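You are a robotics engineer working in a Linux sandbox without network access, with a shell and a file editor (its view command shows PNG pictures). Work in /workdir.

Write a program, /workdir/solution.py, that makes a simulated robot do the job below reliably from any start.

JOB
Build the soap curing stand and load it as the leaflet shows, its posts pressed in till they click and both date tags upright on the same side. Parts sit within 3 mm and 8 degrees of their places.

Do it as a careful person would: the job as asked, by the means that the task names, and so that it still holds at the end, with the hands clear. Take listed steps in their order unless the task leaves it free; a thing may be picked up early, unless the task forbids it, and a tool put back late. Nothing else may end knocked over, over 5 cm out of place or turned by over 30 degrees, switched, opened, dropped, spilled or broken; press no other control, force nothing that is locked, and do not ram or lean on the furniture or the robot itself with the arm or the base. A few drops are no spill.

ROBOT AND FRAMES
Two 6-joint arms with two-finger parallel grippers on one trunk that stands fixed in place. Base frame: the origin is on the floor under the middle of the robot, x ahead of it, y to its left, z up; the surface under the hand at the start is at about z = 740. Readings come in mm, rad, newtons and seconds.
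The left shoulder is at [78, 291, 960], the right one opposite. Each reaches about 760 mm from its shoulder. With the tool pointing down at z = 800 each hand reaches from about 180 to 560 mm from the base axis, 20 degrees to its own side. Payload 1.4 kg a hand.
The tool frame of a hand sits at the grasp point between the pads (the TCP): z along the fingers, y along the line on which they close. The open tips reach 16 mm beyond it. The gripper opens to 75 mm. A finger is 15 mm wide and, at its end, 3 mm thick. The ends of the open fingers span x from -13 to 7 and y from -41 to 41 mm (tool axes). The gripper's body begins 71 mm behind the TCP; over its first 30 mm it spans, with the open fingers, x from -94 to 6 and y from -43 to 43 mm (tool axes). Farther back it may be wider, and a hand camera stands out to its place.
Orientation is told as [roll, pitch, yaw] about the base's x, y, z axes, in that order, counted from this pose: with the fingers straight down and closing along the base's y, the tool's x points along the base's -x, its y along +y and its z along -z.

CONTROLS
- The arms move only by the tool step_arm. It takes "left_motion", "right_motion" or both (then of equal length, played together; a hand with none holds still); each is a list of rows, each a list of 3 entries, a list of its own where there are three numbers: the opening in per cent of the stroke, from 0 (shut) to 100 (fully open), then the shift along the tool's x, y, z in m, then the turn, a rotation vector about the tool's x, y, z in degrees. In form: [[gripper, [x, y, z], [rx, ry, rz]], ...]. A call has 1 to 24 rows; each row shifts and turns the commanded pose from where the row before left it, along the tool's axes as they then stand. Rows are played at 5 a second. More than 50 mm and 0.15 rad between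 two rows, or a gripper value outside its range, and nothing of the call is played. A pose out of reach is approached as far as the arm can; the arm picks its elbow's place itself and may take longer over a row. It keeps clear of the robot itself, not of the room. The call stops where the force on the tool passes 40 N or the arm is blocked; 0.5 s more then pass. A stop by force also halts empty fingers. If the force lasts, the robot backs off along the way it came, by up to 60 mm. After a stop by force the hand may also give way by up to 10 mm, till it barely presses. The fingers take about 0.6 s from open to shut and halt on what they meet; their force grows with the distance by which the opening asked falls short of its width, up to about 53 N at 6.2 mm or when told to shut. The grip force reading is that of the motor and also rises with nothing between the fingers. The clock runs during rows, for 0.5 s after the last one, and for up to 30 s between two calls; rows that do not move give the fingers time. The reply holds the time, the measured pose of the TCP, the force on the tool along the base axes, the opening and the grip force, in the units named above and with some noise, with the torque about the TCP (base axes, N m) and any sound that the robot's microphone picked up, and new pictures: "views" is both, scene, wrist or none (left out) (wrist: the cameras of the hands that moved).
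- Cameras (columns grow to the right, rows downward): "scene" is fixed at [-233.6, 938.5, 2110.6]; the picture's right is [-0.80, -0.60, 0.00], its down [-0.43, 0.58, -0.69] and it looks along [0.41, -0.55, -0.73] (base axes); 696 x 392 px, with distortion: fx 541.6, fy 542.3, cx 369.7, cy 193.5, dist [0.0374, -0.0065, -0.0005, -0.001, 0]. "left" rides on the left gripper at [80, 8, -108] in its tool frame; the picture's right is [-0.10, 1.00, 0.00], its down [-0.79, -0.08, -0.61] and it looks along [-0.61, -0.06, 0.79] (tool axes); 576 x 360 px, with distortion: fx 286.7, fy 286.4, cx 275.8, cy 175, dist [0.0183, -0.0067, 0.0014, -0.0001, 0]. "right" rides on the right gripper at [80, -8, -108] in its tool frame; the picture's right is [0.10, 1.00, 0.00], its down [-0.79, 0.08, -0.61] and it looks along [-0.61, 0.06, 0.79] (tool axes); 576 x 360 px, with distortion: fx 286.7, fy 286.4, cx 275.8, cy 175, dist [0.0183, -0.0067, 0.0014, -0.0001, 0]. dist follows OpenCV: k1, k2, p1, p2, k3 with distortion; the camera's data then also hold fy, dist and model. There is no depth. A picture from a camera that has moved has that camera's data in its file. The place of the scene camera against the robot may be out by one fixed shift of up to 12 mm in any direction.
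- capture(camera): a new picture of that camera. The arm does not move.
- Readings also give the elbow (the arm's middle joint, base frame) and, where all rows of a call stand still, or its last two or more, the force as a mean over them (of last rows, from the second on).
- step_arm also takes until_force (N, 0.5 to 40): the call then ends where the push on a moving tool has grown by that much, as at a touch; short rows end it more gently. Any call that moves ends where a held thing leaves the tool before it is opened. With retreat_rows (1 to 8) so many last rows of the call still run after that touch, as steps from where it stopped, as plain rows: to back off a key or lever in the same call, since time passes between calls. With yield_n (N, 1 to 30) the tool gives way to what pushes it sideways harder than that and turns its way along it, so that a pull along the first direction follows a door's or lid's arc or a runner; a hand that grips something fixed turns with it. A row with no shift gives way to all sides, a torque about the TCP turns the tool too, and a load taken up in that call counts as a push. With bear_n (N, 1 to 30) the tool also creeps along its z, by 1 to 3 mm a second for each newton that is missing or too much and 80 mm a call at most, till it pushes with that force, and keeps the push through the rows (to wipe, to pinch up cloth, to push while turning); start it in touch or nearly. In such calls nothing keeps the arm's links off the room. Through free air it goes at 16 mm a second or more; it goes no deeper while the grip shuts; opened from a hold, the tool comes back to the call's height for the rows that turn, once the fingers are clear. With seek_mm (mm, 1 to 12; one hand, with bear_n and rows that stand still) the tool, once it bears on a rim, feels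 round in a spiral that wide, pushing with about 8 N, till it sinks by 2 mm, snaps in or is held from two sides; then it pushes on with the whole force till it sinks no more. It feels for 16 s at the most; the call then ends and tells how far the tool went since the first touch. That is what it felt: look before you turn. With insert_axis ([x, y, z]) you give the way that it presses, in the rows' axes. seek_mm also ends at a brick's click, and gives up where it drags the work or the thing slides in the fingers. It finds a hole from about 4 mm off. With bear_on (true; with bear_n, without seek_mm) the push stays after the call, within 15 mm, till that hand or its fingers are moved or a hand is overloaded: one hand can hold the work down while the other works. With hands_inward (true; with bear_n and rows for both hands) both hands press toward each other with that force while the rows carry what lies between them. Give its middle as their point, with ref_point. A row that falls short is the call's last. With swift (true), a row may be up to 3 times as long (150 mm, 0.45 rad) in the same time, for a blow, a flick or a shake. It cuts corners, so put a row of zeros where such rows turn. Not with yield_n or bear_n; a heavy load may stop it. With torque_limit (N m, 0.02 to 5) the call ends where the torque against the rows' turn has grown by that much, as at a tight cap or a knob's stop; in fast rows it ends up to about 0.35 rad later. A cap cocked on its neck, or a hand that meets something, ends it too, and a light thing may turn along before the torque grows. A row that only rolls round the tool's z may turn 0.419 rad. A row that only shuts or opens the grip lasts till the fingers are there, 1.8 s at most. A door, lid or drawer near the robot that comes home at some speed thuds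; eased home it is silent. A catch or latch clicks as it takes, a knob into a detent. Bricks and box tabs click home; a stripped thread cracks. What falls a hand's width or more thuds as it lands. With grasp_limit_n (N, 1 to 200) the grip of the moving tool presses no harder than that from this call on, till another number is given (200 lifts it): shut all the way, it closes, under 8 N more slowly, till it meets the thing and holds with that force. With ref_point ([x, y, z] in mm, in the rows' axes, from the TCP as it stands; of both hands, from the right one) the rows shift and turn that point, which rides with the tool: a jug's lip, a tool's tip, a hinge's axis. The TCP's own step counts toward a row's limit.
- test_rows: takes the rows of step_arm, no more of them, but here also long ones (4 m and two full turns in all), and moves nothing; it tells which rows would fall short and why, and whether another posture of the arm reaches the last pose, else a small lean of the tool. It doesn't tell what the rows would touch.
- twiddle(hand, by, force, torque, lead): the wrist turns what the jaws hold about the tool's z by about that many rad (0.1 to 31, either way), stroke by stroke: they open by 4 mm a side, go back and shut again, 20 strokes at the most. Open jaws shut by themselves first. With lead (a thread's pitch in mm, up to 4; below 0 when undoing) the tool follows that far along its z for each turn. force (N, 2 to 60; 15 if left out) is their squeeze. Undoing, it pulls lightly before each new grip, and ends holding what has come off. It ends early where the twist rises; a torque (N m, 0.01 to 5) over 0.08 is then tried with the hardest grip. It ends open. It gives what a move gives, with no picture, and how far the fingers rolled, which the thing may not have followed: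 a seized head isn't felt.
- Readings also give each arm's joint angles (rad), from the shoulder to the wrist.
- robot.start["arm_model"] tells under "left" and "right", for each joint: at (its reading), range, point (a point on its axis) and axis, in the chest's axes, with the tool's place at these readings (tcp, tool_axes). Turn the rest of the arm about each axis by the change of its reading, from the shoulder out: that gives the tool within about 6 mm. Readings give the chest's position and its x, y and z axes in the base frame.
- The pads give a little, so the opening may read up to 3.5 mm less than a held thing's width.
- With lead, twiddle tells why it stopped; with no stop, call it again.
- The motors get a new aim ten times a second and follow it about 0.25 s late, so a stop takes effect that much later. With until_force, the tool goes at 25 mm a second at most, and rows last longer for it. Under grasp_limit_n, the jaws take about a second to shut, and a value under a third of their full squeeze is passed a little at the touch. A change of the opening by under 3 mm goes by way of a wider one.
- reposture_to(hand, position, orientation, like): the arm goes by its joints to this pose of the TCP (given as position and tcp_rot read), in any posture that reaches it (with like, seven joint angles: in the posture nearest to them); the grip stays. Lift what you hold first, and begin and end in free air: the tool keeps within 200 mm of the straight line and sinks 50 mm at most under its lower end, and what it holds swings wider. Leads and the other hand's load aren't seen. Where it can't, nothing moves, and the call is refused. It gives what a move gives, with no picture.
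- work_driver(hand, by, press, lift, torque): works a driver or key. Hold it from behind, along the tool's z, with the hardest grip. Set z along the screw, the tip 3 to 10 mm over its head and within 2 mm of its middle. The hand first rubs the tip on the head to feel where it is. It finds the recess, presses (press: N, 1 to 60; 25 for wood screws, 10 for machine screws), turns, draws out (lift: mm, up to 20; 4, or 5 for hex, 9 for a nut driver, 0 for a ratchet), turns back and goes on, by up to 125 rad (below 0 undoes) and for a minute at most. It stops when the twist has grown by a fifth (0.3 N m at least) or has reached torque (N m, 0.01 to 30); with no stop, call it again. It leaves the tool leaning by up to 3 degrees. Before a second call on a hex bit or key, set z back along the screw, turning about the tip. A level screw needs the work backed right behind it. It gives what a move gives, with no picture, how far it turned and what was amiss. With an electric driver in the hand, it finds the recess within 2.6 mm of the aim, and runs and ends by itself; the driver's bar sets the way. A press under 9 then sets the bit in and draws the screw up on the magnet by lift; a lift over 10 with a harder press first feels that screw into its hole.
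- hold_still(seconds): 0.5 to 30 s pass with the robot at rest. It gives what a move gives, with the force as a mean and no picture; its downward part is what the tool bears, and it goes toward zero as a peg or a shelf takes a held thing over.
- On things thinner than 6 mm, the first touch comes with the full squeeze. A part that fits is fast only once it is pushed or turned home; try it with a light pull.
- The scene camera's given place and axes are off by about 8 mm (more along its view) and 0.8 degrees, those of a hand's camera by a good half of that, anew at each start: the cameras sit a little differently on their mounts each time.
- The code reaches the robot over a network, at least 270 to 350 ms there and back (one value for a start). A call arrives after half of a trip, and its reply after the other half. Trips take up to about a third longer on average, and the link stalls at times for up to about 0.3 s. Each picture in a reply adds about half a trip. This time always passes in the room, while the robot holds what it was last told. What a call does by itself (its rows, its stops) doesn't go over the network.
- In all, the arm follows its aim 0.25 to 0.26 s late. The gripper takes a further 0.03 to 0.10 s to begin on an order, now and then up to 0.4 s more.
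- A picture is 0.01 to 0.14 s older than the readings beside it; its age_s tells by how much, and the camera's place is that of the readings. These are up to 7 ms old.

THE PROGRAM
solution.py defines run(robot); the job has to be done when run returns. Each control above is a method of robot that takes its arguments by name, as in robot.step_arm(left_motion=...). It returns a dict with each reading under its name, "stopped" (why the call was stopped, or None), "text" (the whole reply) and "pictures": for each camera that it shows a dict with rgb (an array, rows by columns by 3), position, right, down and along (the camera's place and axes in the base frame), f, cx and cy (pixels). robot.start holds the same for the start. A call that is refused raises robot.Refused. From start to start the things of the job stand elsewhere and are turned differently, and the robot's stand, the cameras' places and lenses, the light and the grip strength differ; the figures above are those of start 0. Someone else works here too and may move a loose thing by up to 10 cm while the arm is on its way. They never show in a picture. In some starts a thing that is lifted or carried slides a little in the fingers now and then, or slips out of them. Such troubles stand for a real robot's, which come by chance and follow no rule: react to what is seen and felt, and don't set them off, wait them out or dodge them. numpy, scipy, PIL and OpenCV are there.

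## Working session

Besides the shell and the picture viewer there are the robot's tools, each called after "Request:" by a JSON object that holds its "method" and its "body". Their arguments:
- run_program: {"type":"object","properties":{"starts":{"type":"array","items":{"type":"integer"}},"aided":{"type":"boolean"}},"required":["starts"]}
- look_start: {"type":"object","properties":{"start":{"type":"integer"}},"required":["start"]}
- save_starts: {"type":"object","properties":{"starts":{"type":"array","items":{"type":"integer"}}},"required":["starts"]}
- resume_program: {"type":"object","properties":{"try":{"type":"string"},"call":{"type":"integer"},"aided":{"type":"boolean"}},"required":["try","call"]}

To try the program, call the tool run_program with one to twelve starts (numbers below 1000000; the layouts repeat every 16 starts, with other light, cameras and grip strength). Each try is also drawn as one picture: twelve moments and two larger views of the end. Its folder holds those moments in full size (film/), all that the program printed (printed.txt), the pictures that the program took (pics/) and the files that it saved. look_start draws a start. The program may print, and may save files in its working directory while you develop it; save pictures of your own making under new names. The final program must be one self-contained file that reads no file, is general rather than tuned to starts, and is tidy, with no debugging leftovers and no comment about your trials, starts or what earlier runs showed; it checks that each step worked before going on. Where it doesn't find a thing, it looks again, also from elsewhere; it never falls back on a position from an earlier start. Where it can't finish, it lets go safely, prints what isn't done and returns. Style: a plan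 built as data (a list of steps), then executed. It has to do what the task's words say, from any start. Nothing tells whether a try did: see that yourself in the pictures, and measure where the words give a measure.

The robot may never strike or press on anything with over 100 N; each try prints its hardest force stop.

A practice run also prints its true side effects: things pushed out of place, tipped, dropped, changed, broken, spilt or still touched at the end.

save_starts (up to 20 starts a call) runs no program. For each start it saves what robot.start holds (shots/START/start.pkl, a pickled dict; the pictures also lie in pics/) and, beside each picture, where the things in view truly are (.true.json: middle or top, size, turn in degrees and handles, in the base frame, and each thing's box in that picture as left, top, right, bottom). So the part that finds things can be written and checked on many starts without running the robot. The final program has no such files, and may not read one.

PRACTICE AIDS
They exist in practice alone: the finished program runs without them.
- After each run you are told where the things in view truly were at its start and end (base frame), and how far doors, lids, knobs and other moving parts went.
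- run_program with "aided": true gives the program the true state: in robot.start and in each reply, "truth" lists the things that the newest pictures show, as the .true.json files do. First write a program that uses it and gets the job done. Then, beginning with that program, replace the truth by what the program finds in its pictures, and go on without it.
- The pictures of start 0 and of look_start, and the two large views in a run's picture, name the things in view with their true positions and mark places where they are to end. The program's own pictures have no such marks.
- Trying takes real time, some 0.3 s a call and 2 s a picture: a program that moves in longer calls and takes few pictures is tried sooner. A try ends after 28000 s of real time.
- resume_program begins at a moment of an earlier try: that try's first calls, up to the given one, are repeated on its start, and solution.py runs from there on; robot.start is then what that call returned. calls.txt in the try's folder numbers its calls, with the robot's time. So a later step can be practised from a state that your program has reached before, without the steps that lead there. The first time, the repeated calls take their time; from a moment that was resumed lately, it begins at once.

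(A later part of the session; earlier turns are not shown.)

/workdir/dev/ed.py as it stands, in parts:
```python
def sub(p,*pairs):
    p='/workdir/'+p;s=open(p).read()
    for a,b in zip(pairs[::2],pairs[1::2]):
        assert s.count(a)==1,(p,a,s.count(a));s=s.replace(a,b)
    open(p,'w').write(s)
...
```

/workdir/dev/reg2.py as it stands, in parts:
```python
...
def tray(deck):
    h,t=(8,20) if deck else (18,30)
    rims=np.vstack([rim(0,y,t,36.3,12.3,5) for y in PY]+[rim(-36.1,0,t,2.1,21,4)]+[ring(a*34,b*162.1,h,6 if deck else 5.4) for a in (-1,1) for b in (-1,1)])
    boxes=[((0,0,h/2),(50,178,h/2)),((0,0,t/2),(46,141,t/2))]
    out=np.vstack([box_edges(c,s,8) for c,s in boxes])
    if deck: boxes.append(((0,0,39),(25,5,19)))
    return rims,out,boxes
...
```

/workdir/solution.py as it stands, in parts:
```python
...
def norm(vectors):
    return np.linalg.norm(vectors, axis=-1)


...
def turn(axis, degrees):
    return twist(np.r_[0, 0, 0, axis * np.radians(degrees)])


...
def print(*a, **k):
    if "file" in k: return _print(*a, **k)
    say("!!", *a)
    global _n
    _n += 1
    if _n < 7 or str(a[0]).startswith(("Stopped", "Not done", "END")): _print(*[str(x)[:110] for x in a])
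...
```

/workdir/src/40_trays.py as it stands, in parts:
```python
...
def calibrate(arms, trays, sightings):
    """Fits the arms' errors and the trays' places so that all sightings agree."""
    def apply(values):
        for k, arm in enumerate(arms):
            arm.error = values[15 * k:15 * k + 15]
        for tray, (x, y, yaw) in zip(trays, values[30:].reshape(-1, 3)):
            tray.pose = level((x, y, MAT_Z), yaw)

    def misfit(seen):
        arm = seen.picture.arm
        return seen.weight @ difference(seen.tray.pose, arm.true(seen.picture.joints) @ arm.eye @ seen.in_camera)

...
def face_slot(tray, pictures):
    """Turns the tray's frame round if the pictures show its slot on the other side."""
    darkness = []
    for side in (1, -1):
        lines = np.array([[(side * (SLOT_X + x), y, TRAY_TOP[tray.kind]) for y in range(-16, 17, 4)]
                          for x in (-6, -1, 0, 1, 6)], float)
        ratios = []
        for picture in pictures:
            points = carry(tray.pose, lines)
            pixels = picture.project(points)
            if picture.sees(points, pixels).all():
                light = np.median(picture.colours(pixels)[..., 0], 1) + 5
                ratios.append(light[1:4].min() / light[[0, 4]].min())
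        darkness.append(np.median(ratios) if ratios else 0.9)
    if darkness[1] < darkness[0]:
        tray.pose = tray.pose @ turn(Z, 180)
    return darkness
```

```bash
cd /workdir && cat src/70_scene.py; cat mk.sh; grep -n "calibrate(\|face_slot(" src/*.py dev/spy.py dev/trace.py
```

```text
# ----------------------------------------------------------------- knowing where things are

Seat = namedtuple("Seat", "kind colour tray offset")
STOCK = {("soap", "honey"): 3, ("soap", "rose"): 3, ("soap", "clay"): 3, ("soap", "charcoal"): 3,
         ("tag", "blue"): 1, ("tag", "orange"): 1, ("post", "wood"): 4}
# Hand poses for the survey: x and y from the base (y to the arm's own side), z, yaw, lean and roll.
SURVEY = ((-200, 120, 990, -10, 0, 0), (-120, 230, 930, -75, 10, 0), (-190, 40, 920, -15, 35, 10),
          (-110, -60, 950, 65, 0, 0), (-150, 150, 925, -20, -15, -12), (-230, 100, 940, -40, 25, -15),
          (-200, 400, 1000, 0, 0, 0), (-60, 250, 1000, 45, 0, 0), (-60, 430, 980, -45, 5, 0),
          (-170, 200, 1000, 70, 0, 0))
PARKED = {"left": hand_pose((170, 510, 1020), 55, 12), "right": hand_pose((250, -440, 1020), -25, 12)}
IN_VIEW = np.array([-23.0, 0.0, 174.0])


def best_fit(pictures, thing, starts, prior, reaches, others):
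    """The best of the fits from several starting poses; the first one wins a near tie."""
    fits = [fit_edges(pictures, thing, start, prior, reaches, others) for start in starts]
    return max(fits, key=lambda fit: merit(fit) * (1.15 if fit is fits[0] else 1))


def has_shifted(known, seen):
    """Whether a tray is seen farther from its known pose than the cameras can be off."""
    return norm((seen - known)[:2, 3]) > 4 or abs(heading(inverse(known)[:3, :3] @ seen[:3, 0])) > 1.2


def tipped(pose):
    """Poses of a thing that has stayed as it was, or has tipped to one side."""
    return [pose] + [shift(way * sideways) @ moved(pose, np.r_[0, 0, 0, np.cross(Z, way) * np.radians(tilt)])
                     for way in spokes(4) @ pose[:3, :3].T for tilt, sideways in ((25, 7), (48, 10), (70, 10))]


def stuck_poses(thing):
    """Poses of a soap or a tag that has stuck on the rim of its seat with one end."""
    if thing.kind == "soap":
        return [shift(0.6 * abs(tilt) * Z) @ thing.pose @ turn(Y, tilt) for tilt in (-11, -6, 6, 11)]
    return [shift((0.3 * abs(tilt) + rise) * Z) @ thing.pose @ turn(X, tilt)
            for tilt in (-26, -18, -10, 10, 18, 26) for rise in (0, 5)]


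class Scene:
    """Both arms and all that is known about the table."""

    def __init__(self, robot, seats):
        self.arms = [Arm(robot, "right", -1), Arm(robot, "left", 1)]
        self.seats, self.active = seats, self.arms[1]
        self.table, self.trays, self.things, self.lost = None, {}, [], []
        self.pressed, self.margin = set(), 22

    def others(self, thing):
        return [other for other in self.things if other is not thing]

    def holder(self, thing):
        return next((arm for arm in self.arms if arm.load is thing), None)

    def obstacles(self, but=None):
        if self.table is None:
            return Obstacles([], [(shift((500, 0, TABLE_Z)), (800, 1200, 6)), PLATFORM])
        return Obstacles(self.others(but), self.table.fixtures + self.table.holders)

    def seat_pose(self, seat):
        return self.trays[seat.tray].pose @ shift(seat.offset)

    def travel(self, arm, joints):
        """Takes a hand to joint readings over a free way, once the other hand is parked."""
        if arm is not self.active:
            self.park(self.active)
            self.active = arm
        way = np.vstack([arm.joints, route(arm, joints, self.obstacles(arm.load), self.margin)])
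        if arm.play(way[1:]):
            self.margin += 12
            reached = norm(way - arm.joints).argmin()
            arm.play(way[max(0, reached - 3):reached + 1][::-1])
            raise Trouble("the arm was stopped on its way")
        if abs(arm.asked - arm.opening) > 0.5:
            arm.grip(arm.opening)

    def go(self, arm, pose):
        joints, room = arm.solve(pose)
        if room < -9:
            raise Trouble("a place is out of reach")
        self.travel(arm, joints)

    def park(self, arm):
        self.travel(arm, arm.chain.solve(PARKED[arm.name])[0])

    def first_sight(self):
        """Looks from above till base and deck are seen."""
        for side, x, y in ((0, 300, -150), (0, 260, -50), (0, 350, -240), (1, 300, 0), (0, 380, -120), (1, 260, 80)):
            arm = self.arms[side]
            arm.opening = 0
            self.go(arm, hand_pose((x, y, 1010)))
            picture = arm.look()
            trays = spot_trays(picture)
            if trays:
                return picture, trays
        raise Trouble("base and deck were not found")

    def survey(self):
        """Looks over the table with both hands, calibrates the arms and finds all parts."""
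        self.active.opening = 0
        picture, trays = self.first_sight()
        pictures = [picture]
        sightings = [sighting(picture, tray, fit) for tray, fit in zip(trays, sight_trays(picture, trays))]
        calibrate(self.arms, trays, sightings)
        for arm in self.arms:
            for x, y, z, yaw, lean, roll in SURVEY:
                wish, home = np.r_[trays[0].position[:2] + (x, arm.side * y), z], (330, arm.side * 200, 940)
                poses = [hand_pose(at, arm.side * yaw, lean, arm.side * roll) for at in np.linspace(wish, home, 11)]
                for pose in [pose for pose in poses if arm.solve(pose)[1] > 3][:1]:
                    self.go(arm, pose)
                    pictures.append(arm.look())
                    sightings += [sighting(pictures[-1], tray, fit)
                                  for tray, fit in zip(trays, sight_trays(pictures[-1], trays))
                                  if share(fit) > 0.6 and fit.support > 90]
                    calibrate(self.arms, trays, sightings)
            arm.fingertip = find_fingertip([picture for picture in pictures if picture.arm is arm])
            calibrate(self.arms, trays, sightings)
        for picture in pictures:
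            picture.update()
        for tray in trays:
            face_slot(tray, pictures)
        self.table, self.things = Table(pictures, trays[0]), list(trays)
        self.trays = {tray.kind: tray for tray in trays}
        for arm in self.arms:
            arm.white_balance = self.table.white_balance([picture for picture in pictures if picture.arm is arm])
        for picture in pictures:
            picture.update()
        search = Search(pictures, self.table, self.table.origin, 700)
        posts, bar = search.find_posts(self.things)
        self.things += posts
        self.table.holders += [bar] if posts else []
        self.lost = [Thing(kind, colour, shift(self.table.origin)) for (kind, colour), count in STOCK.items()
                     for _ in range(count - len(posts) * (kind == "post"))]
        self.pick_out(search, fallen=False)
        for thing in self.things[2:]:
            thing.pose = refit(pictures, thing, spread((5, 5, 3), (5, 5, 8)), (4, 3, 2, 2), self.things).pose
            if thing.kind == "tag":
                stand = level(np.r_[thing.position[:2], MAT_Z + 8], heading(thing.pose[:3, 0]))
                self.table.holders.append((stand, np.array([13.0, 19.0, 8.0])))

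    def pick_out(self, search, fallen=True):
        """Takes those of the lost things into stock that a search shows."""
        for tray in [thing for thing in self.lost if thing.kind in TRAY_TOP]:
            others = [thing for thing in self.things if not thing.seat]
            for found in search.find(tray.kind, tray.colour, 1, others, fallen):
                turns = [found.pose @ turn(Z, yaw) for yaw in (0, 180)]
                self.restore(tray, min(turns, key=lambda pose: apart(pose, tray.pose)[1]))
        for kind, colour in STOCK:
            wanted = [thing for thing in self.lost if (thing.kind, thing.colour) == (kind, colour)]
            if wanted:
                hints = [tipped(thing.pose) for thing in wanted if fallen]
                for found, thing in zip(search.find(kind, colour, len(wanted), self.things, fallen, hints), wanted):
                    self.restore(thing, found.pose)

    def restore(self, thing, pose, vouched=False):
        """Notes where a lost thing has been found."""
        self.lost.remove(thing)
        self.things.append(thing)
        self.note_pose(thing, pose)
        thing.vouched = vouched or bool(thing.seat)

    def note_pose(self, thing, pose):
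        """Notes where a resting thing is, and whether that is in one of its seats."""
        if thing.kind == "base":
            pose = level(np.r_[pose[:2, 3], MAT_Z], heading(pose[:3, 0]))
        self.carry_along(thing, pose @ inverse(thing.pose))
        thing.seat = next((seat for seat in self.seats if self.sits(thing, seat)), None)
        if thing.seat:
            self.snap(thing, thing.seat)

    def snap(self, thing, seat):
        """Notes that a thing which is about in a seat has just the seat's pose."""
        goals = [self.seat_pose(seat) @ turned for turned in SYMMETRIES[thing.kind]]
        self.carry_along(thing, min(goals, key=lambda goal: apart(goal, thing.pose)[1]) @ inverse(thing.pose))

    def carry_along(self, thing, step):
        """Notes that a thing has moved, with all that sits in it."""
        thing.pose = step @ thing.pose
        for other in self.things:
            if other.seat and other.seat.tray == thing.kind:
                self.carry_along(other, step)

    def sits(self, thing, seat, goal=None):
        """Whether a thing sits in a seat. A post only counts once it has been pressed in."""
        if seat[:2] != (thing.kind, thing.colour) or thing.kind == "post" and seat not in self.pressed:
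            return False
        goal = self.seat_pose(seat) if goal is None else goal
        angle = min(apart(goal @ turned, thing.pose)[1] for turned in SYMMETRIES[thing.kind])
        return norm(thing.position - goal[:3, 3]) < 5.5 and angle < {"deck": 1.7, "soap": 6}.get(thing.kind, 9)

    def mislay(self, thing):
        """Notes that a thing isn't where it was thought to be."""
        thing.seat = None
        self.things.remove(thing)
        self.lost.append(thing)

    def look_at(self, place, count, rise=0):
        """Pictures of a place, from viewpoints as far apart as can be reached."""
        pictures, obstacles, balls, views = [], self.obstacles(), hand_balls(STROKE), []
        for arm in self.arms:
            facing = heading(place - arm.chain.shoulder)
            tools = np.array([hand_pose(place, facing + yaw, lean) @ shift(-IN_VIEW * stretch - rise * Z)
                              for yaw in range(-90, 91, 15) for lean in (-10, 5, 20, 35) for stretch in (1, 1.4)])
            joints, room = arm.solve(tools)
            good = (room > 8) & (tools[:, 2, 3] > 885) & (obstacles.clearance(arm, joints, balls, 30.0) > 25)
            views += [(arm, tool, unit((tool @ arm.eye)[:3, 3] - place)) for tool in tools[good]]

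        def worth(view):
            arm, tool, direction = view
            novelty = min([norm(direction - unit(picture.pose[:3, 3] - place)) for picture in pictures] + [0.6])
            return novelty - 0.25 * (arm is not self.active) - norm(tool[:3, 3] - place) / 900 + 0.3 * direction[2]

        for _ in range(count if views else 0):
            arm, tool, _ = max(views, key=worth)
            arm.opening = 0
            self.go(arm, tool)
            pictures.append(arm.look())
        return pictures

    def take_stock(self, pictures):
        """Refits the things that the pictures show well and returns them. Notes those that have gone.

        What sits under the deck or in a lost tray is left as it is known.
        """
        seen, deck = [], self.trays["deck"]
        for thing in sorted(self.things + self.lost, key=lambda thing: thing.kind not in TRAY_TOP):
            tray = thing.seat and self.trays[thing.seat.tray]
            covered = tray and deck not in (thing, tray) and (deck.seat or deck in self.lost)
            if self.holder(thing) or tray in self.lost or covered:
                continue
            near = [picture for picture in pictures if norm(picture.pose[:3, 3] - thing.position) < 430]
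            fit = self.refit_resting(near, thing)
            if fit.samples < (200 if thing.kind == "base" else 45):
                continue
            if share(fit) < SURE[thing.kind] and not seen_twice(near, thing, self.others(thing)):
                continue
            seen.append(thing)
            if thing.kind in TRAY_TOP and share(fit) < SURE[thing.kind] and self.shows_load(thing, near):
                if thing in self.lost:
                    self.restore(thing, thing.pose, vouched=True)
            elif thing in self.lost:
                if share(fit) > SURE[thing.kind] + 0.04 * (thing.kind == "soap"):
                    self.restore(thing, fit.pose, vouched=True)
            elif self.has_gone(thing, fit, near):
                self.mislay(thing)
            elif share(fit) > SURE[thing.kind] and (thing.kind != "base" or has_shifted(thing.pose, fit.pose)):
                self.note_pose(thing, fit.pose)
        return seen

    def refit_resting(self, pictures, thing):
        """Refits a thing. A soap or a tag that fits its seat badly may have stuck on the rim."""
        def fit_from(pose):
            model = copy.copy(thing)
            model.pose = pose
            return refit(pictures, model, spread(3, 2), (5, 4, 3, 2), self.others(thing))

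        fit = fit_from(thing.pose)
        if thing.kind in ("soap", "tag") and thing.seat and share(fit) < 0.65:
            stuck = max(map(fit_from, stuck_poses(thing)), key=merit)
            if share(stuck) > max(share(fit) + 0.18, SURE["soap"]):
                return stuck
        return fit

    def shows_load(self, tray, pictures):
        """Whether the pictures show soaps in their places on a tray. They hide many of its own edges."""
        fits = [refit(pictures, soap, spread(2, 2), (4, 3, 2), self.things) for soap in self.things
                if soap.kind == "soap" and soap.seat and tray.kind in ("base", soap.seat.tray)]
        return sum(fit.samples > 30 and share(fit) > SURE["soap"] for fit in fits) > 1

    def has_gone(self, thing, fit, pictures):
        """Whether a thing has left its place. One that sits in a seat keeps its colour there when it tips."""
        if thing.seat and thing.kind != "post":
            return share(fit) < (0.2 if thing.vouched else 0.35)
        pale = thing.kind != "base" and filling(pictures, thing, self.others(thing)) < 0.7
        return share(fit) < (0.35 if pale else 0.12 if thing.kind == "post" else 0.24)

    def inspect(self, things):
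        """Looks at things till each has been seen well."""
        for _ in range(3):
            if things:
                seen = self.take_stock(self.look_at(np.mean([thing.position for thing in things], 0), 2))
                things = [thing for thing in things if thing not in seen]

    def find_lost(self):
        """Looks for lost things, and once more from elsewhere if need be."""
        self.sweep((-130, 90), (-440, -220, 0, 220, 440), wide=False)
        self.sweep((-170, -10, 150), (-500, -330, -110, 110, 330, 520), wide=True)
        if self.lost:
            raise Hopeless("not found: " + ", ".join(thing.name for thing in self.lost))

    def sweep(self, xs, ys, wide):
        """Looks for lost things where they were last, then at places all over the table."""
        places, tried = [self.table.origin + (x, y, 20) for x in xs for y in ys], []
        while self.lost and places:
            fresh = [thing for thing in self.lost if thing not in tried]
            places.sort(key=lambda place: -norm(place - self.lost[0].position))
            place = np.r_[fresh[0].position[:2], self.floor_under(fresh[0]) + 20] if fresh else places.pop()
            tried += fresh[:1]
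            pictures = self.look_at(place, 3, 25 * wide + (20 if fresh else 40))
            self.take_stock(pictures)
            counter = wide and all(thing.kind == "soap" for thing in self.lost)
            self.pick_out(Search(pictures, self.table, place, 200, self.trays["deck"].position[2] + 110, counter))

    def floor_under(self, thing):
        """The height of what a thing would fall on."""
        deck = self.trays["deck"]
        return deck.position[2] if deck.covers(thing.position, 0) else MAT_Z

    def doubt(self, thing):
        """Has a thing looked for anew which one picture doesn't show, unless several have just shown it."""
        if not thing.vouched:
            self.mislay(thing)
            raise Trouble(f"the {thing.name} is not seen in its place")

    def confirm(self, picture, thing):
        """Finds a resting thing in a close picture. Raises Trouble if it isn't about where it was.

        A standing tag is seen on edge, and would fit as well farther along or turned.
        """
        steps, yaw = ((0,), 1.5) if thing.kind == "tag" and thing.pose[2, 2] > 0.9 else ((0, -12, 12), 6)
        starts = [shift((x, y, 0)) @ thing.pose for x in steps for y in steps]
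        near = [other for other in self.others(thing) if norm(other.position - thing.position) < 260]
        fit = best_fit([picture], thing, starts, spread((8, 8, 2), (1.5, 1.5, yaw)), (10, 7, 5, 3, 2, 2), near)
        if share(fit) > 0.36 and fit.support > 14:
            thing.pose = fit.pose
        else:
            self.doubt(thing)
        return fit

    def sight_tray(self, picture, tray, start):
        """The tray's pose as this picture has it, or None if it shows too little of it."""
        others, prior, reaches = self.others(tray), spread((3, 3, 2.5), 0.6), (8, 6, 4, 3, 2, 2)
        fit = fit_edges([picture], tray, start, prior, reaches, others)
        if share(fit) < 0.5 and fit.samples > 60:
            starts = [shift((x, y, 0)) @ start for x in (0, -10, 10) for y in (0, -10, 10)]
            wide = best_fit([picture], tray, starts, spread((6, 6, 2.5), (0.6, 0.6, 3)), (12, 10) + reaches, others)
            fit = wide if share(wide) > max(0.5, share(fit) + 0.12) else fit
            if share(wide) < 0.33:
                self.doubt(tray)
        return fit.pose if share(fit) > 0.4 and fit.samples > 14 else None

    def soaps_astray(self, picture, tray, seen):
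        """How far along a tray its soaps are seen from their pockets. They hide the edges that would tell."""
        astray, step = [], seen @ inverse(tray.pose)
        for soap in self.things:
            if soap.kind == "soap" and soap.seat and soap.seat.tray == tray.kind:
                fit = fit_edges([picture], soap, step @ soap.pose, spread((3, 3, 2), 1), (8, 6, 4, 3, 2), self.others(soap))
                if share(fit) > 0.5 and fit.samples > 20:
                    astray.append(carry(inverse(seen), fit.pose[:3, 3])[1] - soap.seat.offset[1])
        return np.median(astray) if len(astray) > 1 else 0.0
cd /workdir; cat src/*.py dev/spy.py dev/trace.py > solution.py; python -m pyflakes solution.py 2>/dev/null | head; python -c "import solution"
src/40_trays.py:110:def calibrate(arms, trays, sightings):
src/40_trays.py:149:def face_slot(tray, pictures):
src/70_scene.py:106:        calibrate(self.arms, trays, sightings)
src/70_scene.py:117:                    calibrate(self.arms, trays, sightings)
src/70_scene.py:119:            calibrate(self.arms, trays, sightings)
src/70_scene.py:123:            face_slot(tray, pictures)
```

```bash
cd /workdir && cat dev/spy.py dev/trace.py | head -150; cat dev/ed.py
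```

```text
import pickle, time, os, traceback
np.set_printoptions(precision=1, suppress=True, linewidth=200)
cv2.setNumThreads(1)
LOG = open("log.txt", "w") if os.path.basename(os.path.dirname(os.getcwd())) == "runs" else None


def say(*a):
    print(*a, file=LOG, flush=True)


def packed(r):
    r = dict(r); r["pictures"] = {h: {**p, "rgb": cv2.imencode(".png", np.asarray(p["rgb"], np.uint8))[1]} for h, p in r.get("pictures", {}).items()}
    return r


class Spy:
    def __init__(s, robot):
        s.r = robot; s.start = robot.start; s.Refused = robot.Refused; s.n = 0; s.t0 = time.time(); s.truth = None
        s.f = open("log.pkl", "wb"); pickle.dump(packed(s.start), s.f)

    def __getattr__(s, name):
        def call(**k):
            if s.n > 1300: raise RuntimeError("too many calls")
            r = getattr(s.r, name)(**k); s.n += 1; pickle.dump((name, k, packed(r)), s.f); s.f.flush()
            if r.get("truth"): s.truth = r["truth"]
            if name != "capture":
                h = "left" if "left_motion" in k else "right"
                say("   #%d t%.0f/%.0f/%.0f %s n%d" % (s.n, r["time_s"], time.time() - s.t0, time.process_time(), h[0], len(k.get(h + "_motion", []))),
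                    " ".join("%s=%s" % (a[:5], b) for a, b in k.items() if "motion" not in a),
                    np.array(r[h + "_position"]), "F", np.array(r[h + "_contact_force"]), "w", r[h + "_gripper_width"], r[h + "_finger_force"], (r["stopped"] or "")[:110], r.get("heard") or "")
            else: say("   #%d picture %s" % (s.n, k["camera"]))
            return r
        return call


_run = run
_print = print
def print(*a, **k):
    if "file" in k: return _print(*a, **k)
    say("!!", *a)
    global _n
    _n += 1
    if _n < 7 or str(a[0]).startswith(("Stopped", "Not done", "END")): _print(*[str(x)[:110] for x in a])
_n = 0
STATE = open("state.pkl", "wb") if LOG else None
D = np.array([1, 1, 1, 57.3, 57.3, 57.3])
def lean_of(M): return int(np.degrees(np.arctan2(-M[2, 0], -M[2, 2])))
def snap(tag):
    sc = JOB.scene
    pickle.dump((SPY.n, tag, [a.error for a in sc.arms], [(t.kind, t.colour, t.pose, t.seat and tuple(t.seat)) for t in sc.things],
                 [(a.name, a.hold) for a in sc.arms if a.load], sc.table and dict(sc.table.__dict__)), STATE); STATE.flush()
def wrap(cls, name, before=None, after=None):
    old = getattr(cls, name)
    def new(self, *a, **k):
        keep = before(self, *a, **k) if before else None
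        r = old(self, *a, **k)
        if after: after(self, keep, r, *a, **k)
        return r
    setattr(cls, name, new)
def _init(self, keep, r, *a):
    global JOB
    JOB = self
wrap(Job, "__init__", None, _init)
def _move(s):
    m = s.move; snap("move")
    say("MOVE", m.thing.name, m.thing.position, m.arm.name, "w%d lean %d>%d askew %s cost %.1f" % (m.grasp.width, lean_of(m.thing.pose @ m.grasp.pose), lean_of(m.target @ m.grasp.pose), m.askew, m.cost), "SEAT" if m.seat else "STAGE", m.target[:3, 3])
wrap(Handling, "carry_out", _move)
wrap(Scene, "survey", None, lambda s, k, r: (snap("survey"), say("SURVEY", [(t.name, t.position.round().tolist()) for t in s.things], "lost", [t.name for t in s.lost])))
wrap(Scene, "confirm", lambda s, p, t: (snap("confirm " + t.name), t.pose)[1], lambda s, k, r, p, t: say("  confirm", t.name, step_between(k, t.pose) * D, "share %.2f n%d" % (share(r), r.samples)))
wrap(Scene, "sight_tray", lambda s, p, t, st: (snap("tray"), t.pose)[1], lambda s, k, r, p, t, st: say("  tray", None if r is None else step_between(k, r) * D))
wrap(Handling, "sight_load", lambda s, p: (snap("load"), p.tool @ s.arm.hold)[1], lambda s, k, r, p: say("  load", step_between(k, r.pose) * D, "share %.2f n%d" % (share(r), r.samples), "rel", step_between(s.target, s.thing.pose) * D))
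wrap(Handling, "sink", None, lambda s, k, r, h: say("  sunk to %.0f" % h, step_between(s.target, s.arm.pose @ s.arm.hold) * D))
wrap(Handling, "push_home", None, lambda s, k, r: say("  HOME" if r else "  PECK", s.thing.name, "%.1f" % s.height(), s.arm.heard))
wrap(Scene, "mislay", lambda s, t: (snap("mislay"), say("  MISLAY", t.name, t.position)))
wrap(Scene, "take_stock", lambda s, p: (snap("stock"), {t: t.pose for t in s.things + s.lost})[1], lambda s, k, r, p: say("  STOCK", [(t.name[:6], "S" if t.seat else "L" if t in s.lost else round(float(apart(k[t], t.pose)[0]))) for t in r]))
wrap(Scene, "pick_out", lambda s, *a, **kw: (snap("search"), list(s.lost))[1], lambda s, k, r, *a, **kw: say("  FOUND", [(t.name, t.position.round().tolist(), t.pose[2, :3].round(2).tolist(), bool(t.seat)) for t in k if t not in s.lost], "lost", [t.name for t in s.lost]))
_refit = refit
def run(robot):
    global SPY
    SPY = Spy(robot)
    try: _run(SPY)
    except Exception: say(traceback.format_exc()); _print(traceback.format_exc()[-250:])
    snap("end"); print("END calls %d cpu %.0f troubles %d seated %d" % (SPY.n, time.process_time(), _n, sum(bool(t.seat) for t in JOB.scene.things)))
def sub(p,*pairs):
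    p='/workdir/'+p;s=open(p).read()
    for a,b in zip(pairs[::2],pairs[1::2]):
        assert s.count(a)==1,(p,a,s.count(a));s=s.replace(a,b)
    open(p,'w').write(s)
def between(p,a,b,new):
    p='/workdir/'+p;s=open(p).read();i=s.index(a);j=s.index(b,i) if b else len(s);open(p,'w').write(s[:i]+new+s[j:])
```

```bash
cd /workdir/dev && python - <<'E'
from ed import sub
sub('src/40_trays.py', "    apply(values)\n    return np.array([norm(misfit(seen)) for seen in sightings])\n", "    apply(values)\n", "        tray.pose = tray.pose @ turn(Z, 180)\n    return darkness\n", "        tray.pose = tray.pose @ turn(Z, 180)\n")
E
cd /workdir; grep -l Traceback runs/03*/log.txt | head; cat src/*.py > solution.py; python -c "import solution; print('ok')"; wc -l solution.py; grep -n "open(\|pickle\|truth\|start [0-9]" solution.py; cat src/60_planner.py
```

```text
ok
2435 solution.py
# -------------------------------------------------------------------------------- grasps

Grasp = namedtuple("Grasp", "pose width cost")
Move = namedtuple("Move", "cost thing arm grasp askew target seat")
BACK_OFF, RETREAT, LIFT = 58.0, 36.0, 26.0
REGRASP_COST, SWITCH_COST, ASKEW_COST = 3.5, 0.4, 0.09
# The cost of putting a post in with the hand between the camera and the hole.
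BLIND_COST = 6.5
# Fingers that close askew by so many degrees turn a soap, or a tag that is stuck in a slot, square to themselves.
ASKEW = {"soap": np.array([0, -10, 10, -20, 20, -30, 30, -40, 40]), "tag": np.array([0, -4.5, 4.5, -9, 9, -12, 12])}
# Degrees by which a tag leans in its slot, how far it then stays above its place, and the cost.
TAG_TILTS = ((0, 0, 0), (4.5, 0, 0.3), (9, 5, 1.0), (12, 6.5, 2.0))
# The fingers pass the opening that is asked by so much when they let go.
OVERSHOOT = 7.0
# A nearly stretched arm is too unsteady for a grip that fills the whole stroke.
STEADY_ROOM = 14.0
# A thing set down with its middle more than so high above the mat may topple, which costs so much.
SHAKY = {"soap": (27, 0.7), "tag": (10, 8.0)}
# How far below its origin the foot of a thing is.
FOOT = {"soap": 25, "tag": 20, "post": 53, "deck": 0}
# The points of the hand that may be lowest, as balls in the tool frame. The first two are the fingertips' corners.
HAND_CORNERS = np.array([(7.5, 0, 16, 0), (-7, 0, 16, 0), (-94, 0, -71, 8), (87, 0, -117, 23)])


def fan(closing, angles, width, cost, point, back):
    """Grasps that close along one axis of a thing and come at a point from several angles."""
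    for angle in angles:
        approach = carry(turn(closing, angle), X if closing[2] else -Z)
        pose = shift(point - approach * back)
        pose[:3, :3] = np.c_[np.cross(closing, approach), closing, approach]
        yield Grasp(pose, width, cost)


def soap_grasps(closing, cost):
    """Grasps over the middle of a soap, just inside its skin and, for a far reach, at a corner."""
    for pose, width, _ in fan(closing, np.arange(0, 180, 7.5), 2 * SOAP_HALF @ closing, cost, 0 * Z, 0):
        approach = pose[:3, 2]
        skin = max(15, np.min(SOAP_HALF / (abs(approach) + 1e-6)) - 5)
        corner = np.sign(approach.round(1)) * (SOAP_HALF - 9)
        for back, more in ((13 * approach, 0), (skin * approach, 0.3), (corner + 16 * approach, 1.5)):
            yield Grasp(shift(-back) @ pose, width, cost + more)


def post_grasps(height):
    """Grasps of a post at a height above its middle. Those that keep its foot in view cost less."""
    for grasp in fan(Y, np.arange(-52.5, 53, 7.5), 18, 0, height * Z, 2):
        x, _, z = carry(inverse(grasp.pose), -FOOT["post"] * Z)
        yield grasp._replace(cost=max(0, 18 - np.degrees(np.arctan2(80 - x, 108 + z))) / 8)


def low_grasps(closing, angles, width, point, depth):
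    """Grasps of a thing that lies with its x axis upright. The lowest corner of the fingertips is depth below a point."""
    for grasp in fan(closing, angles, width, 1.2, 0 * Z, 0):
        down, tips = np.sign(grasp.pose[0, 2]) * X, carry(grasp.pose, HAND_CORNERS[:2, :3])
        yield grasp._replace(pose=shift(point + depth * down - tips[(tips @ down).argmax()]) @ grasp.pose)


GRASPS = {"soap": [*soap_grasps(X, 0.7), *soap_grasps(Y, 0), *soap_grasps(Z, 0.2)],
          "tag": [grasp for y in (-12, -6, 0, 6, 12) for grasp in fan(X, range(-45, 46, 5), 3, 0, 12 * Z + y * Y, 8)],
          "post": [*post_grasps(28), *post_grasps(12)],
          "deck": [grasp for side in (1, -1) for axis, most, width, cost in ((Y, 52.5, 10, 0), (X, 30, 50, 0.4))
                   for grasp in fan(side * axis, np.arange(-most, most + 1, 7.5), width, cost, HANDLE + 5 * Z, 5)]}
GRASPS["tag"] += [*low_grasps(Y, (-105, -90, -75, 75, 90, 105), 40, 0 * Z, 1.5),
                  *low_grasps(Y, (-52, -45, -38, 38, 45, 52), 40, 8 * Z, 1.5),
                  *low_grasps(Z, (-15, 0, 15), 40, 0 * Z, 1.5), *low_grasps(-Z, (-15, 0, 15), 40, 0 * Z, 1.5)]
GRASPS["post"] += [grasp._replace(cost=cost) for height, depth, cost in ((16, 6.5, 1.2), (28, 3.5, 2.5), (-24, 5, 2.5))
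                   for grasp in low_grasps(Y, np.outer((-1, 1), np.arange(37.5, 136, 7.5)).ravel(), 18, height * Z, depth)]
SYMMETRIES = {"soap": [np.eye(4)] + [turn(axis, 180) for axis in (X, Y, Z)], "tag": [np.eye(4), turn(Z, 180)],
              "post": [turn(Z, yaw) for yaw in range(0, 360, 10)], "deck": [np.eye(4)]}


def opening_for(width, askew):
    """An opening that just lets the fingers pass a thing, which may stand askew to them."""
    return min(STROKE, width + 10 + 1.3 * abs(askew) * (width > 6))


def release_for(width):
    """An opening that just frees a thing."""
    return min(STROKE, width + (5 if width < 6 else 8))


def entries(kind, goal):
    """The poses in which a thing may be let go in its seat, and what they cost.

    A tag may be left leaning in the top of its slot, from where it drops home.
    """
    if kind != "tag":
        return [(goal, 0)]
    return [(goal @ shift(-10 * Z) @ turn(Y, side * tilt) @ shift((10 + rise) * Z), cost)
            for tilt, rise, cost in TAG_TILTS for side in {1, -1 if tilt else 1}]


def cheapest(moves):
    return min(filter(None, moves), key=lambda move: move.cost, default=None)


def backed(tools, distance):
    """Tool poses moved back and up from grasps."""
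    tools = tools.copy()
    tools[..., :3, 3] += distance * unit(Z - tools[..., :3, 2])
    return tools


def swung(thing, askew):
    """The pose to which fingers that close askew turn a thing: a tag leans, a soap turns on the spot."""
    if thing.kind == "tag":
        return thing.pose @ shift(12 * Z) @ turn(Y, askew) @ shift(-12 * Z)
    return moved(thing.pose, np.r_[0, 0, 0, 0, 0, np.radians(askew)])


def is_slotted(thing):
    """Whether a thing is a tag that stands on its edge, as high as the trays' slots."""
    return thing.kind == "tag" and abs(thing.pose[2, 0]) < 0.3 and thing.position[2] > MAT_Z + 32


def approach_poses(tools, back=BACK_OFF):
    """Tool poses of grasps, and on the ways to them and up from them."""
    return np.stack([tools, backed(tools, back / 2), backed(tools, back), shift(LIFT * Z) @ tools])


class Choices:
    """What it costs each arm to take or leave a thing with each grasp, at several resting poses.

    Reach is worked out for all of them at once, the room round the hand only by check.
    """

    def __init__(self, arms, table, kind, poses, grasps):
        self.arms, self.kind, self.poses = arms, kind, np.array(poses)
        self.grasps = grasps
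        self.copies = np.array(SYMMETRIES[kind])[:, None] @ np.array([grasp.pose for grasp in self.grasps])
        self.costs = np.full((len(poses), len(arms)) + self.copies.shape[:2], np.inf, np.float32)
        self.checked = set()
        upward = np.einsum("pi,sgij->psgj", self.poses[:, 2, :3], self.copies[:, :, :3, :3])
        row, copy, grasp = np.nonzero((upward[..., 2] < -0.48) & (abs(upward[..., 1]) < 0.5))
        tools = self.poses[row] @ self.copies[copy, grasp]
        corners = HAND_CORNERS[:, :3] @ np.swapaxes(tools[:, :3, :3], 1, 2) + tools[:, None, :3, 3]
        tips_may_touch = (kind in ("tag", "post")) * np.array([5, 5, 0, 0])
        above = (corners[..., 2] - HAND_CORNERS[:, 3] - table.ground(corners) + tips_may_touch).min(1)
        lean = np.degrees(np.arctan2(-tools[:, 2, 0], -tools[:, 2, 2]))
        cost = np.array([each.cost for each in self.grasps])[grasp] + abs(lean - 18) / 90 + abs(tools[:, 2, 1]) + (abs(lean) > 56)
        for number, arm in enumerate(arms):
            room = arm.solve(tools)[1]
            self.costs[row, number, copy, grasp] = np.where((room > 0) & (above > 2),
                                                            cost + (1 - room / 30).clip(0) ** 2, np.inf)

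    def check(self, row, obstacles, real=None, askew=0, leaving=False):
        """Strikes out the grasps at one pose for which there is no room. real is the thing as it stands."""
        self.checked.add(row)
        itself = Obstacles([real or Thing(self.kind, "", self.poses[row])])
        widths = np.array([grasp.width for grasp in self.grasps])
        self.costs[row, ..., widths + bool(askew) * (10 + 0.7 * abs(askew)) > STROKE] = np.inf
        if askew and self.kind == "soap":
            pads = (self.poses[row] @ self.copies @ (0, 0, 14, 1))[..., :3]
            self.costs[row, :, itself.gaps(pads) > -3] = np.inf
        for (arm, costs), width in itertools.product(zip(self.arms, self.costs[row]), set(widths)):
            some = np.isfinite(costs) & (widths == width)
            if some.any():
                joints, room = arm.solve(approach_poses(self.poses[row] @ self.copies[some],
                                                        RETREAT if leaving else BACK_OFF))
                balls = hand_balls(release_for(width) + OVERSHOOT if leaving else opening_for(width, askew))
                gap = obstacles.clearance(arm, joints.reshape(-1, 6), balls).reshape(room.shape).min(0)
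                shut = obstacles.clearance(arm, joints[0], hand_balls(width))
                own = itself.clearance(arm, joints[:3].reshape(-1, 6), balls).reshape(3, -1).min(0)
                steady = (room[0] > STEADY_ROOM) | (width < 65) | obstacles.grazing
                free = (room.min(0) > -3) & (np.minimum(gap, shut) > 2 * (not leaving)) & (own > 1.5)
                stretched = leaving * (0.7 - room.min(0) / 17).clip(0)
                costs[some] += np.where(free & steady, (1.5 - gap / 6).clip(0) + stretched, np.inf)

    def shun(self, failures):
        """Makes grasps dearer that are like those which have failed, given as arms and tool poses."""
        for arm, tool in failures:
            rows = np.nonzero(norm(self.poses[:, :3, 3] - tool[:3, 3]) < 60)[0]
            likeness = np.einsum("pij,sgjk,ik->psg", self.poses[rows, :3, :3], self.copies[..., :3, :3], tool[:3, :3])
            if arm in self.arms:
                self.costs[rows, self.arms.index(arm)] += 0.8 * np.exp(12 * (likeness - 3))

    def best(self):
        """Rows of poses by columns of arm and grasp, whichever way round the thing is taken."""
        return self.costs.min(2).reshape(len(self.poses), -1)

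    def choice(self, row, column):
        """The arm, the grasp, and the symmetry by which it fits the pose."""
        number, grasp = divmod(column, len(self.grasps))
        return self.arms[number], self.grasps[grasp], SYMMETRIES[self.kind][self.costs[row, number, :, grasp].argmin()]


class Planner:
    """Finds how to take one thing to a goal, if need be by setting it down on the way."""

    def __init__(self, arms, table, thing, others, grazing=False):
        self.table, self.thing = table, thing
        self.obstacles = Obstacles(others, table.fixtures + table.holders, grazing)
        self.holder = next((arm for arm in arms if arm.load is thing), None)
        yields = (thing.kind == "soap" or is_slotted(thing)) and not self.holder
        self.askew = ASKEW[thing.kind] if yields else np.zeros(1)
        if self.holder:
            self.arms, self.grasps = [self.holder], [Grasp(inverse(self.holder.hold), self.holder.span, 0)]
            self.source = self.choices([thing.pose])
            self.source.costs[:], self.source.costs[0, 0, 0, 0], self.source.checked = np.inf, 0, {0}
        else:
            self.arms, self.grasps = arms, GRASPS[thing.kind]
            self.source = self.choices([swung(thing, askew) for askew in self.askew])
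            self.source.check(0, self.obstacles)

    def choices(self, poses):
        choices = Choices(self.arms, self.table, self.thing.kind, poses, self.grasps)
        choices.shun(self.thing.failures)
        return choices

    def resting_poses(self, anyhow=False):
        """Poses in which the thing could be set down, on the freest spots of table and mat.

        With anyhow it is set down just as it is held, and left to topple.
        """
        table, thing = self.table, self.thing
        stances = STANCES[thing.kind][thing.kind == "post":]
        if anyhow:
            stance = shift(-thing.position) @ thing.pose
            stances = [(stance, 4 - carry(stance, surface_points(thing))[:, 2].min(), 360)]
        if thing.kind == "deck":
            spots = [thing.position] + [table.origin + (x, y, 0) for x in (-150, -138) for y in (-25, 0, 25)]
            return [level(np.r_[spot[:2], MAT_Z], yaw) for spot in spots for yaw in (0, 180)]
        grid = table.grid(15, MAT_Z + 14)
        raised_things = Obstacles(self.obstacles.things, table.holders + table.fixtures[2:])
        free = np.minimum(raised_things.gaps(grid, far=110.0), table.inside(grid, TABLE_X, TABLE_Y) + 10)
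        distance = np.min([norm((grid - arm.chain.shoulder)[:, :2]) for arm in self.arms], 0)
        free[(abs(table.inside(grid, MAT_X, MAT_Y)) < 42) | (distance > 620) | (free < 40) | (grid[:, 0] < 270)] = 0
        free[table.inside(grid, TABLE_X, TABLE_Y) < 70] = 0
        poses = []
        while free.max() > 0 and len(poses) < 1300:
            spot = grid[free.argmax()]
            free[norm(grid - spot) < 50] = 0
            for stance, height, _ in stances:
                poses += [level(np.r_[spot[:2], table.ground(spot) + height], yaw) @ stance
                          for yaw in range(0, 180 if thing.kind == "soap" else 360, 15)]
        return poses

    def check_stop(self, stops, row):
        """Strikes out a resting pose, or grasps at it, if other things are too near."""
        points = carry(stops.poses[row], surface_points(self.thing))
        points[:, 2] = np.maximum(points[:, 2], MAT_Z + 8)
        if self.obstacles.gaps(points).min() < 9:
            stops.costs[row] = np.inf
        stops.check(row, self.obstacles)

    def move_aside(self, places=(), anyhow=False):
        """The cheapest move that sets the thing down well away from some places, or None."""
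        poses = [pose for pose in self.resting_poses(anyhow)
                 if all(norm(pose[:3, 3] - place) > 190 for place in places)]
        if not poses:
            return None
        stops = self.choices(poses)
        extra = norm(stops.poses[:, :3, 3] - self.thing.position) / 400 + (abs(stops.poses[:, 2, 2]) < 0.5)
        while True:
            totals = stops.best() + self.source.best()[0] + extra[:, None]
            row, column = np.unravel_index(totals.argmin(), totals.shape)
            if not np.isfinite(totals.min()):
                return None
            if row in stops.checked:
                return self.joined(0, stops, row, column, totals.min())
            self.check_stop(stops, row)

    def drag_nearer(self):
        """A move that draws a soap or a fallen thing towards a shoulder, or at least into the open, or None.

        The shut fingertips bear on its top. A lying post would roll away.
        """
        thing, moves, upright = self.thing, [], abs(self.thing.pose[2, :3])
        if thing.kind != "soap" and thing.pose[2, 2] > 0.97 or thing.kind == "post" and upright[2] < 0.4 or is_slotted(thing):
            return None
        spots = carry(thing.pose, CORNERS * np.maximum(thing.shape.boxes[0][1] - 8 * (upright < upright.max()), 0))
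        spots = np.unique(spots[spots[:, 2] > spots[:, 2].max() - 4].round(1), axis=0)
        turns = range(-60, 61, 15) if thing.kind == "soap" else range(-150, 181, 30)
        for arm, turned, length in itertools.product(self.arms, turns, (35, 60)):
            facing = heading(thing.position - arm.chain.shoulder)
            way = carry(turn(Z, facing + turned), -length * X)
            swept = carry(thing.pose, surface_points(thing)) + np.linspace(way / 3, way + 25 * unit(way), 4)[:, None]
            swept[..., 2] = np.maximum(swept[..., 2], max(thing.position[2], MAT_Z) + 3)
            if self.obstacles.gaps(swept).min() < 4 or self.table.inside(swept, TABLE_X, TABLE_Y + COUNTER).min() < 10:
                continue
            tools = np.array([hand_pose(spot, facing + yaw, lean) @ shift(-FINGERTIP - Z) for spot in spots
                              for yaw in range(-45, 46, 15) for lean in (15, 30, 42, 51, 60)])
            poses = np.concatenate([approach_poses(tools)[:3], [shift(way * part) @ tools for part in (0.5, 1)]])
            joints, room = arm.solve(poses)
            gaps = self.obstacles.clearance(arm, joints.reshape(-1, 6), hand_balls(0)).reshape(room.shape).min(0)
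            worth = np.minimum(gaps - 2, room.min(0)) + 2 * tools[:, 2, 2] ** 2
            if worth.max() > 0:
                grasp = Grasp(inverse(thing.pose) @ tools[worth.argmax()], 0, 0)
                cost = -worth.max() - length * np.cos(np.radians(turned)) / 4
                moves.append(Move(cost, thing, arm, grasp, 0, shift(way) @ thing.pose, None))
        return cheapest(moves)

    def joined(self, first, stops, row, column, cost):
        arm, grasp, taken = self.source.choice(first, column)
        target = stops.poses[row] @ stops.choice(row, column)[2] @ inverse(taken)
        return Move(cost, self.thing, arm, grasp._replace(pose=taken @ grasp.pose), self.askew[first], target, None)

    def is_taken(self, goal):
        """Whether a loose thing lies where this one is to go."""
        loose = [other for other in self.obstacles.things if not other.seat and other.kind != "base"]
        return bool(loose) and Obstacles(loose).gaps(carry(goal, surface_points(self.thing))).min() < 1

    def move_to(self, seat, goal, active, direct):
        """The first move of the cheapest way to a seat whose pose is the goal, or None."""
        if self.is_taken(goal):
            return None
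        moves = [(self.move_into(seat, pose, active, direct), cost) for pose, cost in entries(seat.kind, goal)]
        return cheapest(move._replace(cost=move.cost + cost) for move, cost in moves if move)

    def move_into(self, seat, goal, active, direct):
        """The same for one pose in the seat. Stops on the way are checked only once they are chosen."""
        stops = self.choices([goal] + ([] if direct else self.resting_poses()))
        stops.check(0, self.obstacles, leaving=True)
        if seat.kind == "post":
            stops.costs[0] += BLIND_COST * ((goal @ stops.copies)[..., 2, 0] > 0.4)
        height, risk = SHAKY.get(self.thing.kind, (0, 0))
        tall = (stops.poses[:, 2, 3] > MAT_Z + height) * risk
        switch = np.repeat([SWITCH_COST * (arm is not active) for arm in self.arms], len(stops.grasps))
        costs = stops.best()
        while True:
            rest = np.r_[0, np.full(len(costs) - 1, np.inf)]
            for _ in range(0 if direct else 3):
                by_grasp = (costs + rest[:, None]).min(0)
                rest[1:] = (REGRASP_COST + tall + (costs + by_grasp).min(1))[1:]
            by_grasp = (costs + rest[:, None]).min(0)
            totals = self.source.best() + by_grasp + switch + ASKEW_COST * abs(self.askew)[:, None]
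            first, column = np.unravel_index(totals.argmin(), totals.shape)
            if not np.isfinite(totals.min()):
                return None
            if first not in self.source.checked:
                self.source.check(first, self.obstacles, self.thing, self.askew[first])
                continue
            rows = [(costs[:, column] + rest).argmin()]
            while rows[-1] and len(rows) < 5:
                rows.append((costs[:, (costs[rows[-1]] + by_grasp).argmin()] + rest).argmin())
            if stops.checked.issuperset(rows):
                move = self.joined(first, stops, rows[0], column, totals.min())
                return move._replace(seat=None if rows[0] else seat)
            for row in set(rows) - stops.checked:
                self.check_stop(stops, row)
                costs[row] = stops.costs[row].min(1).ravel()
```

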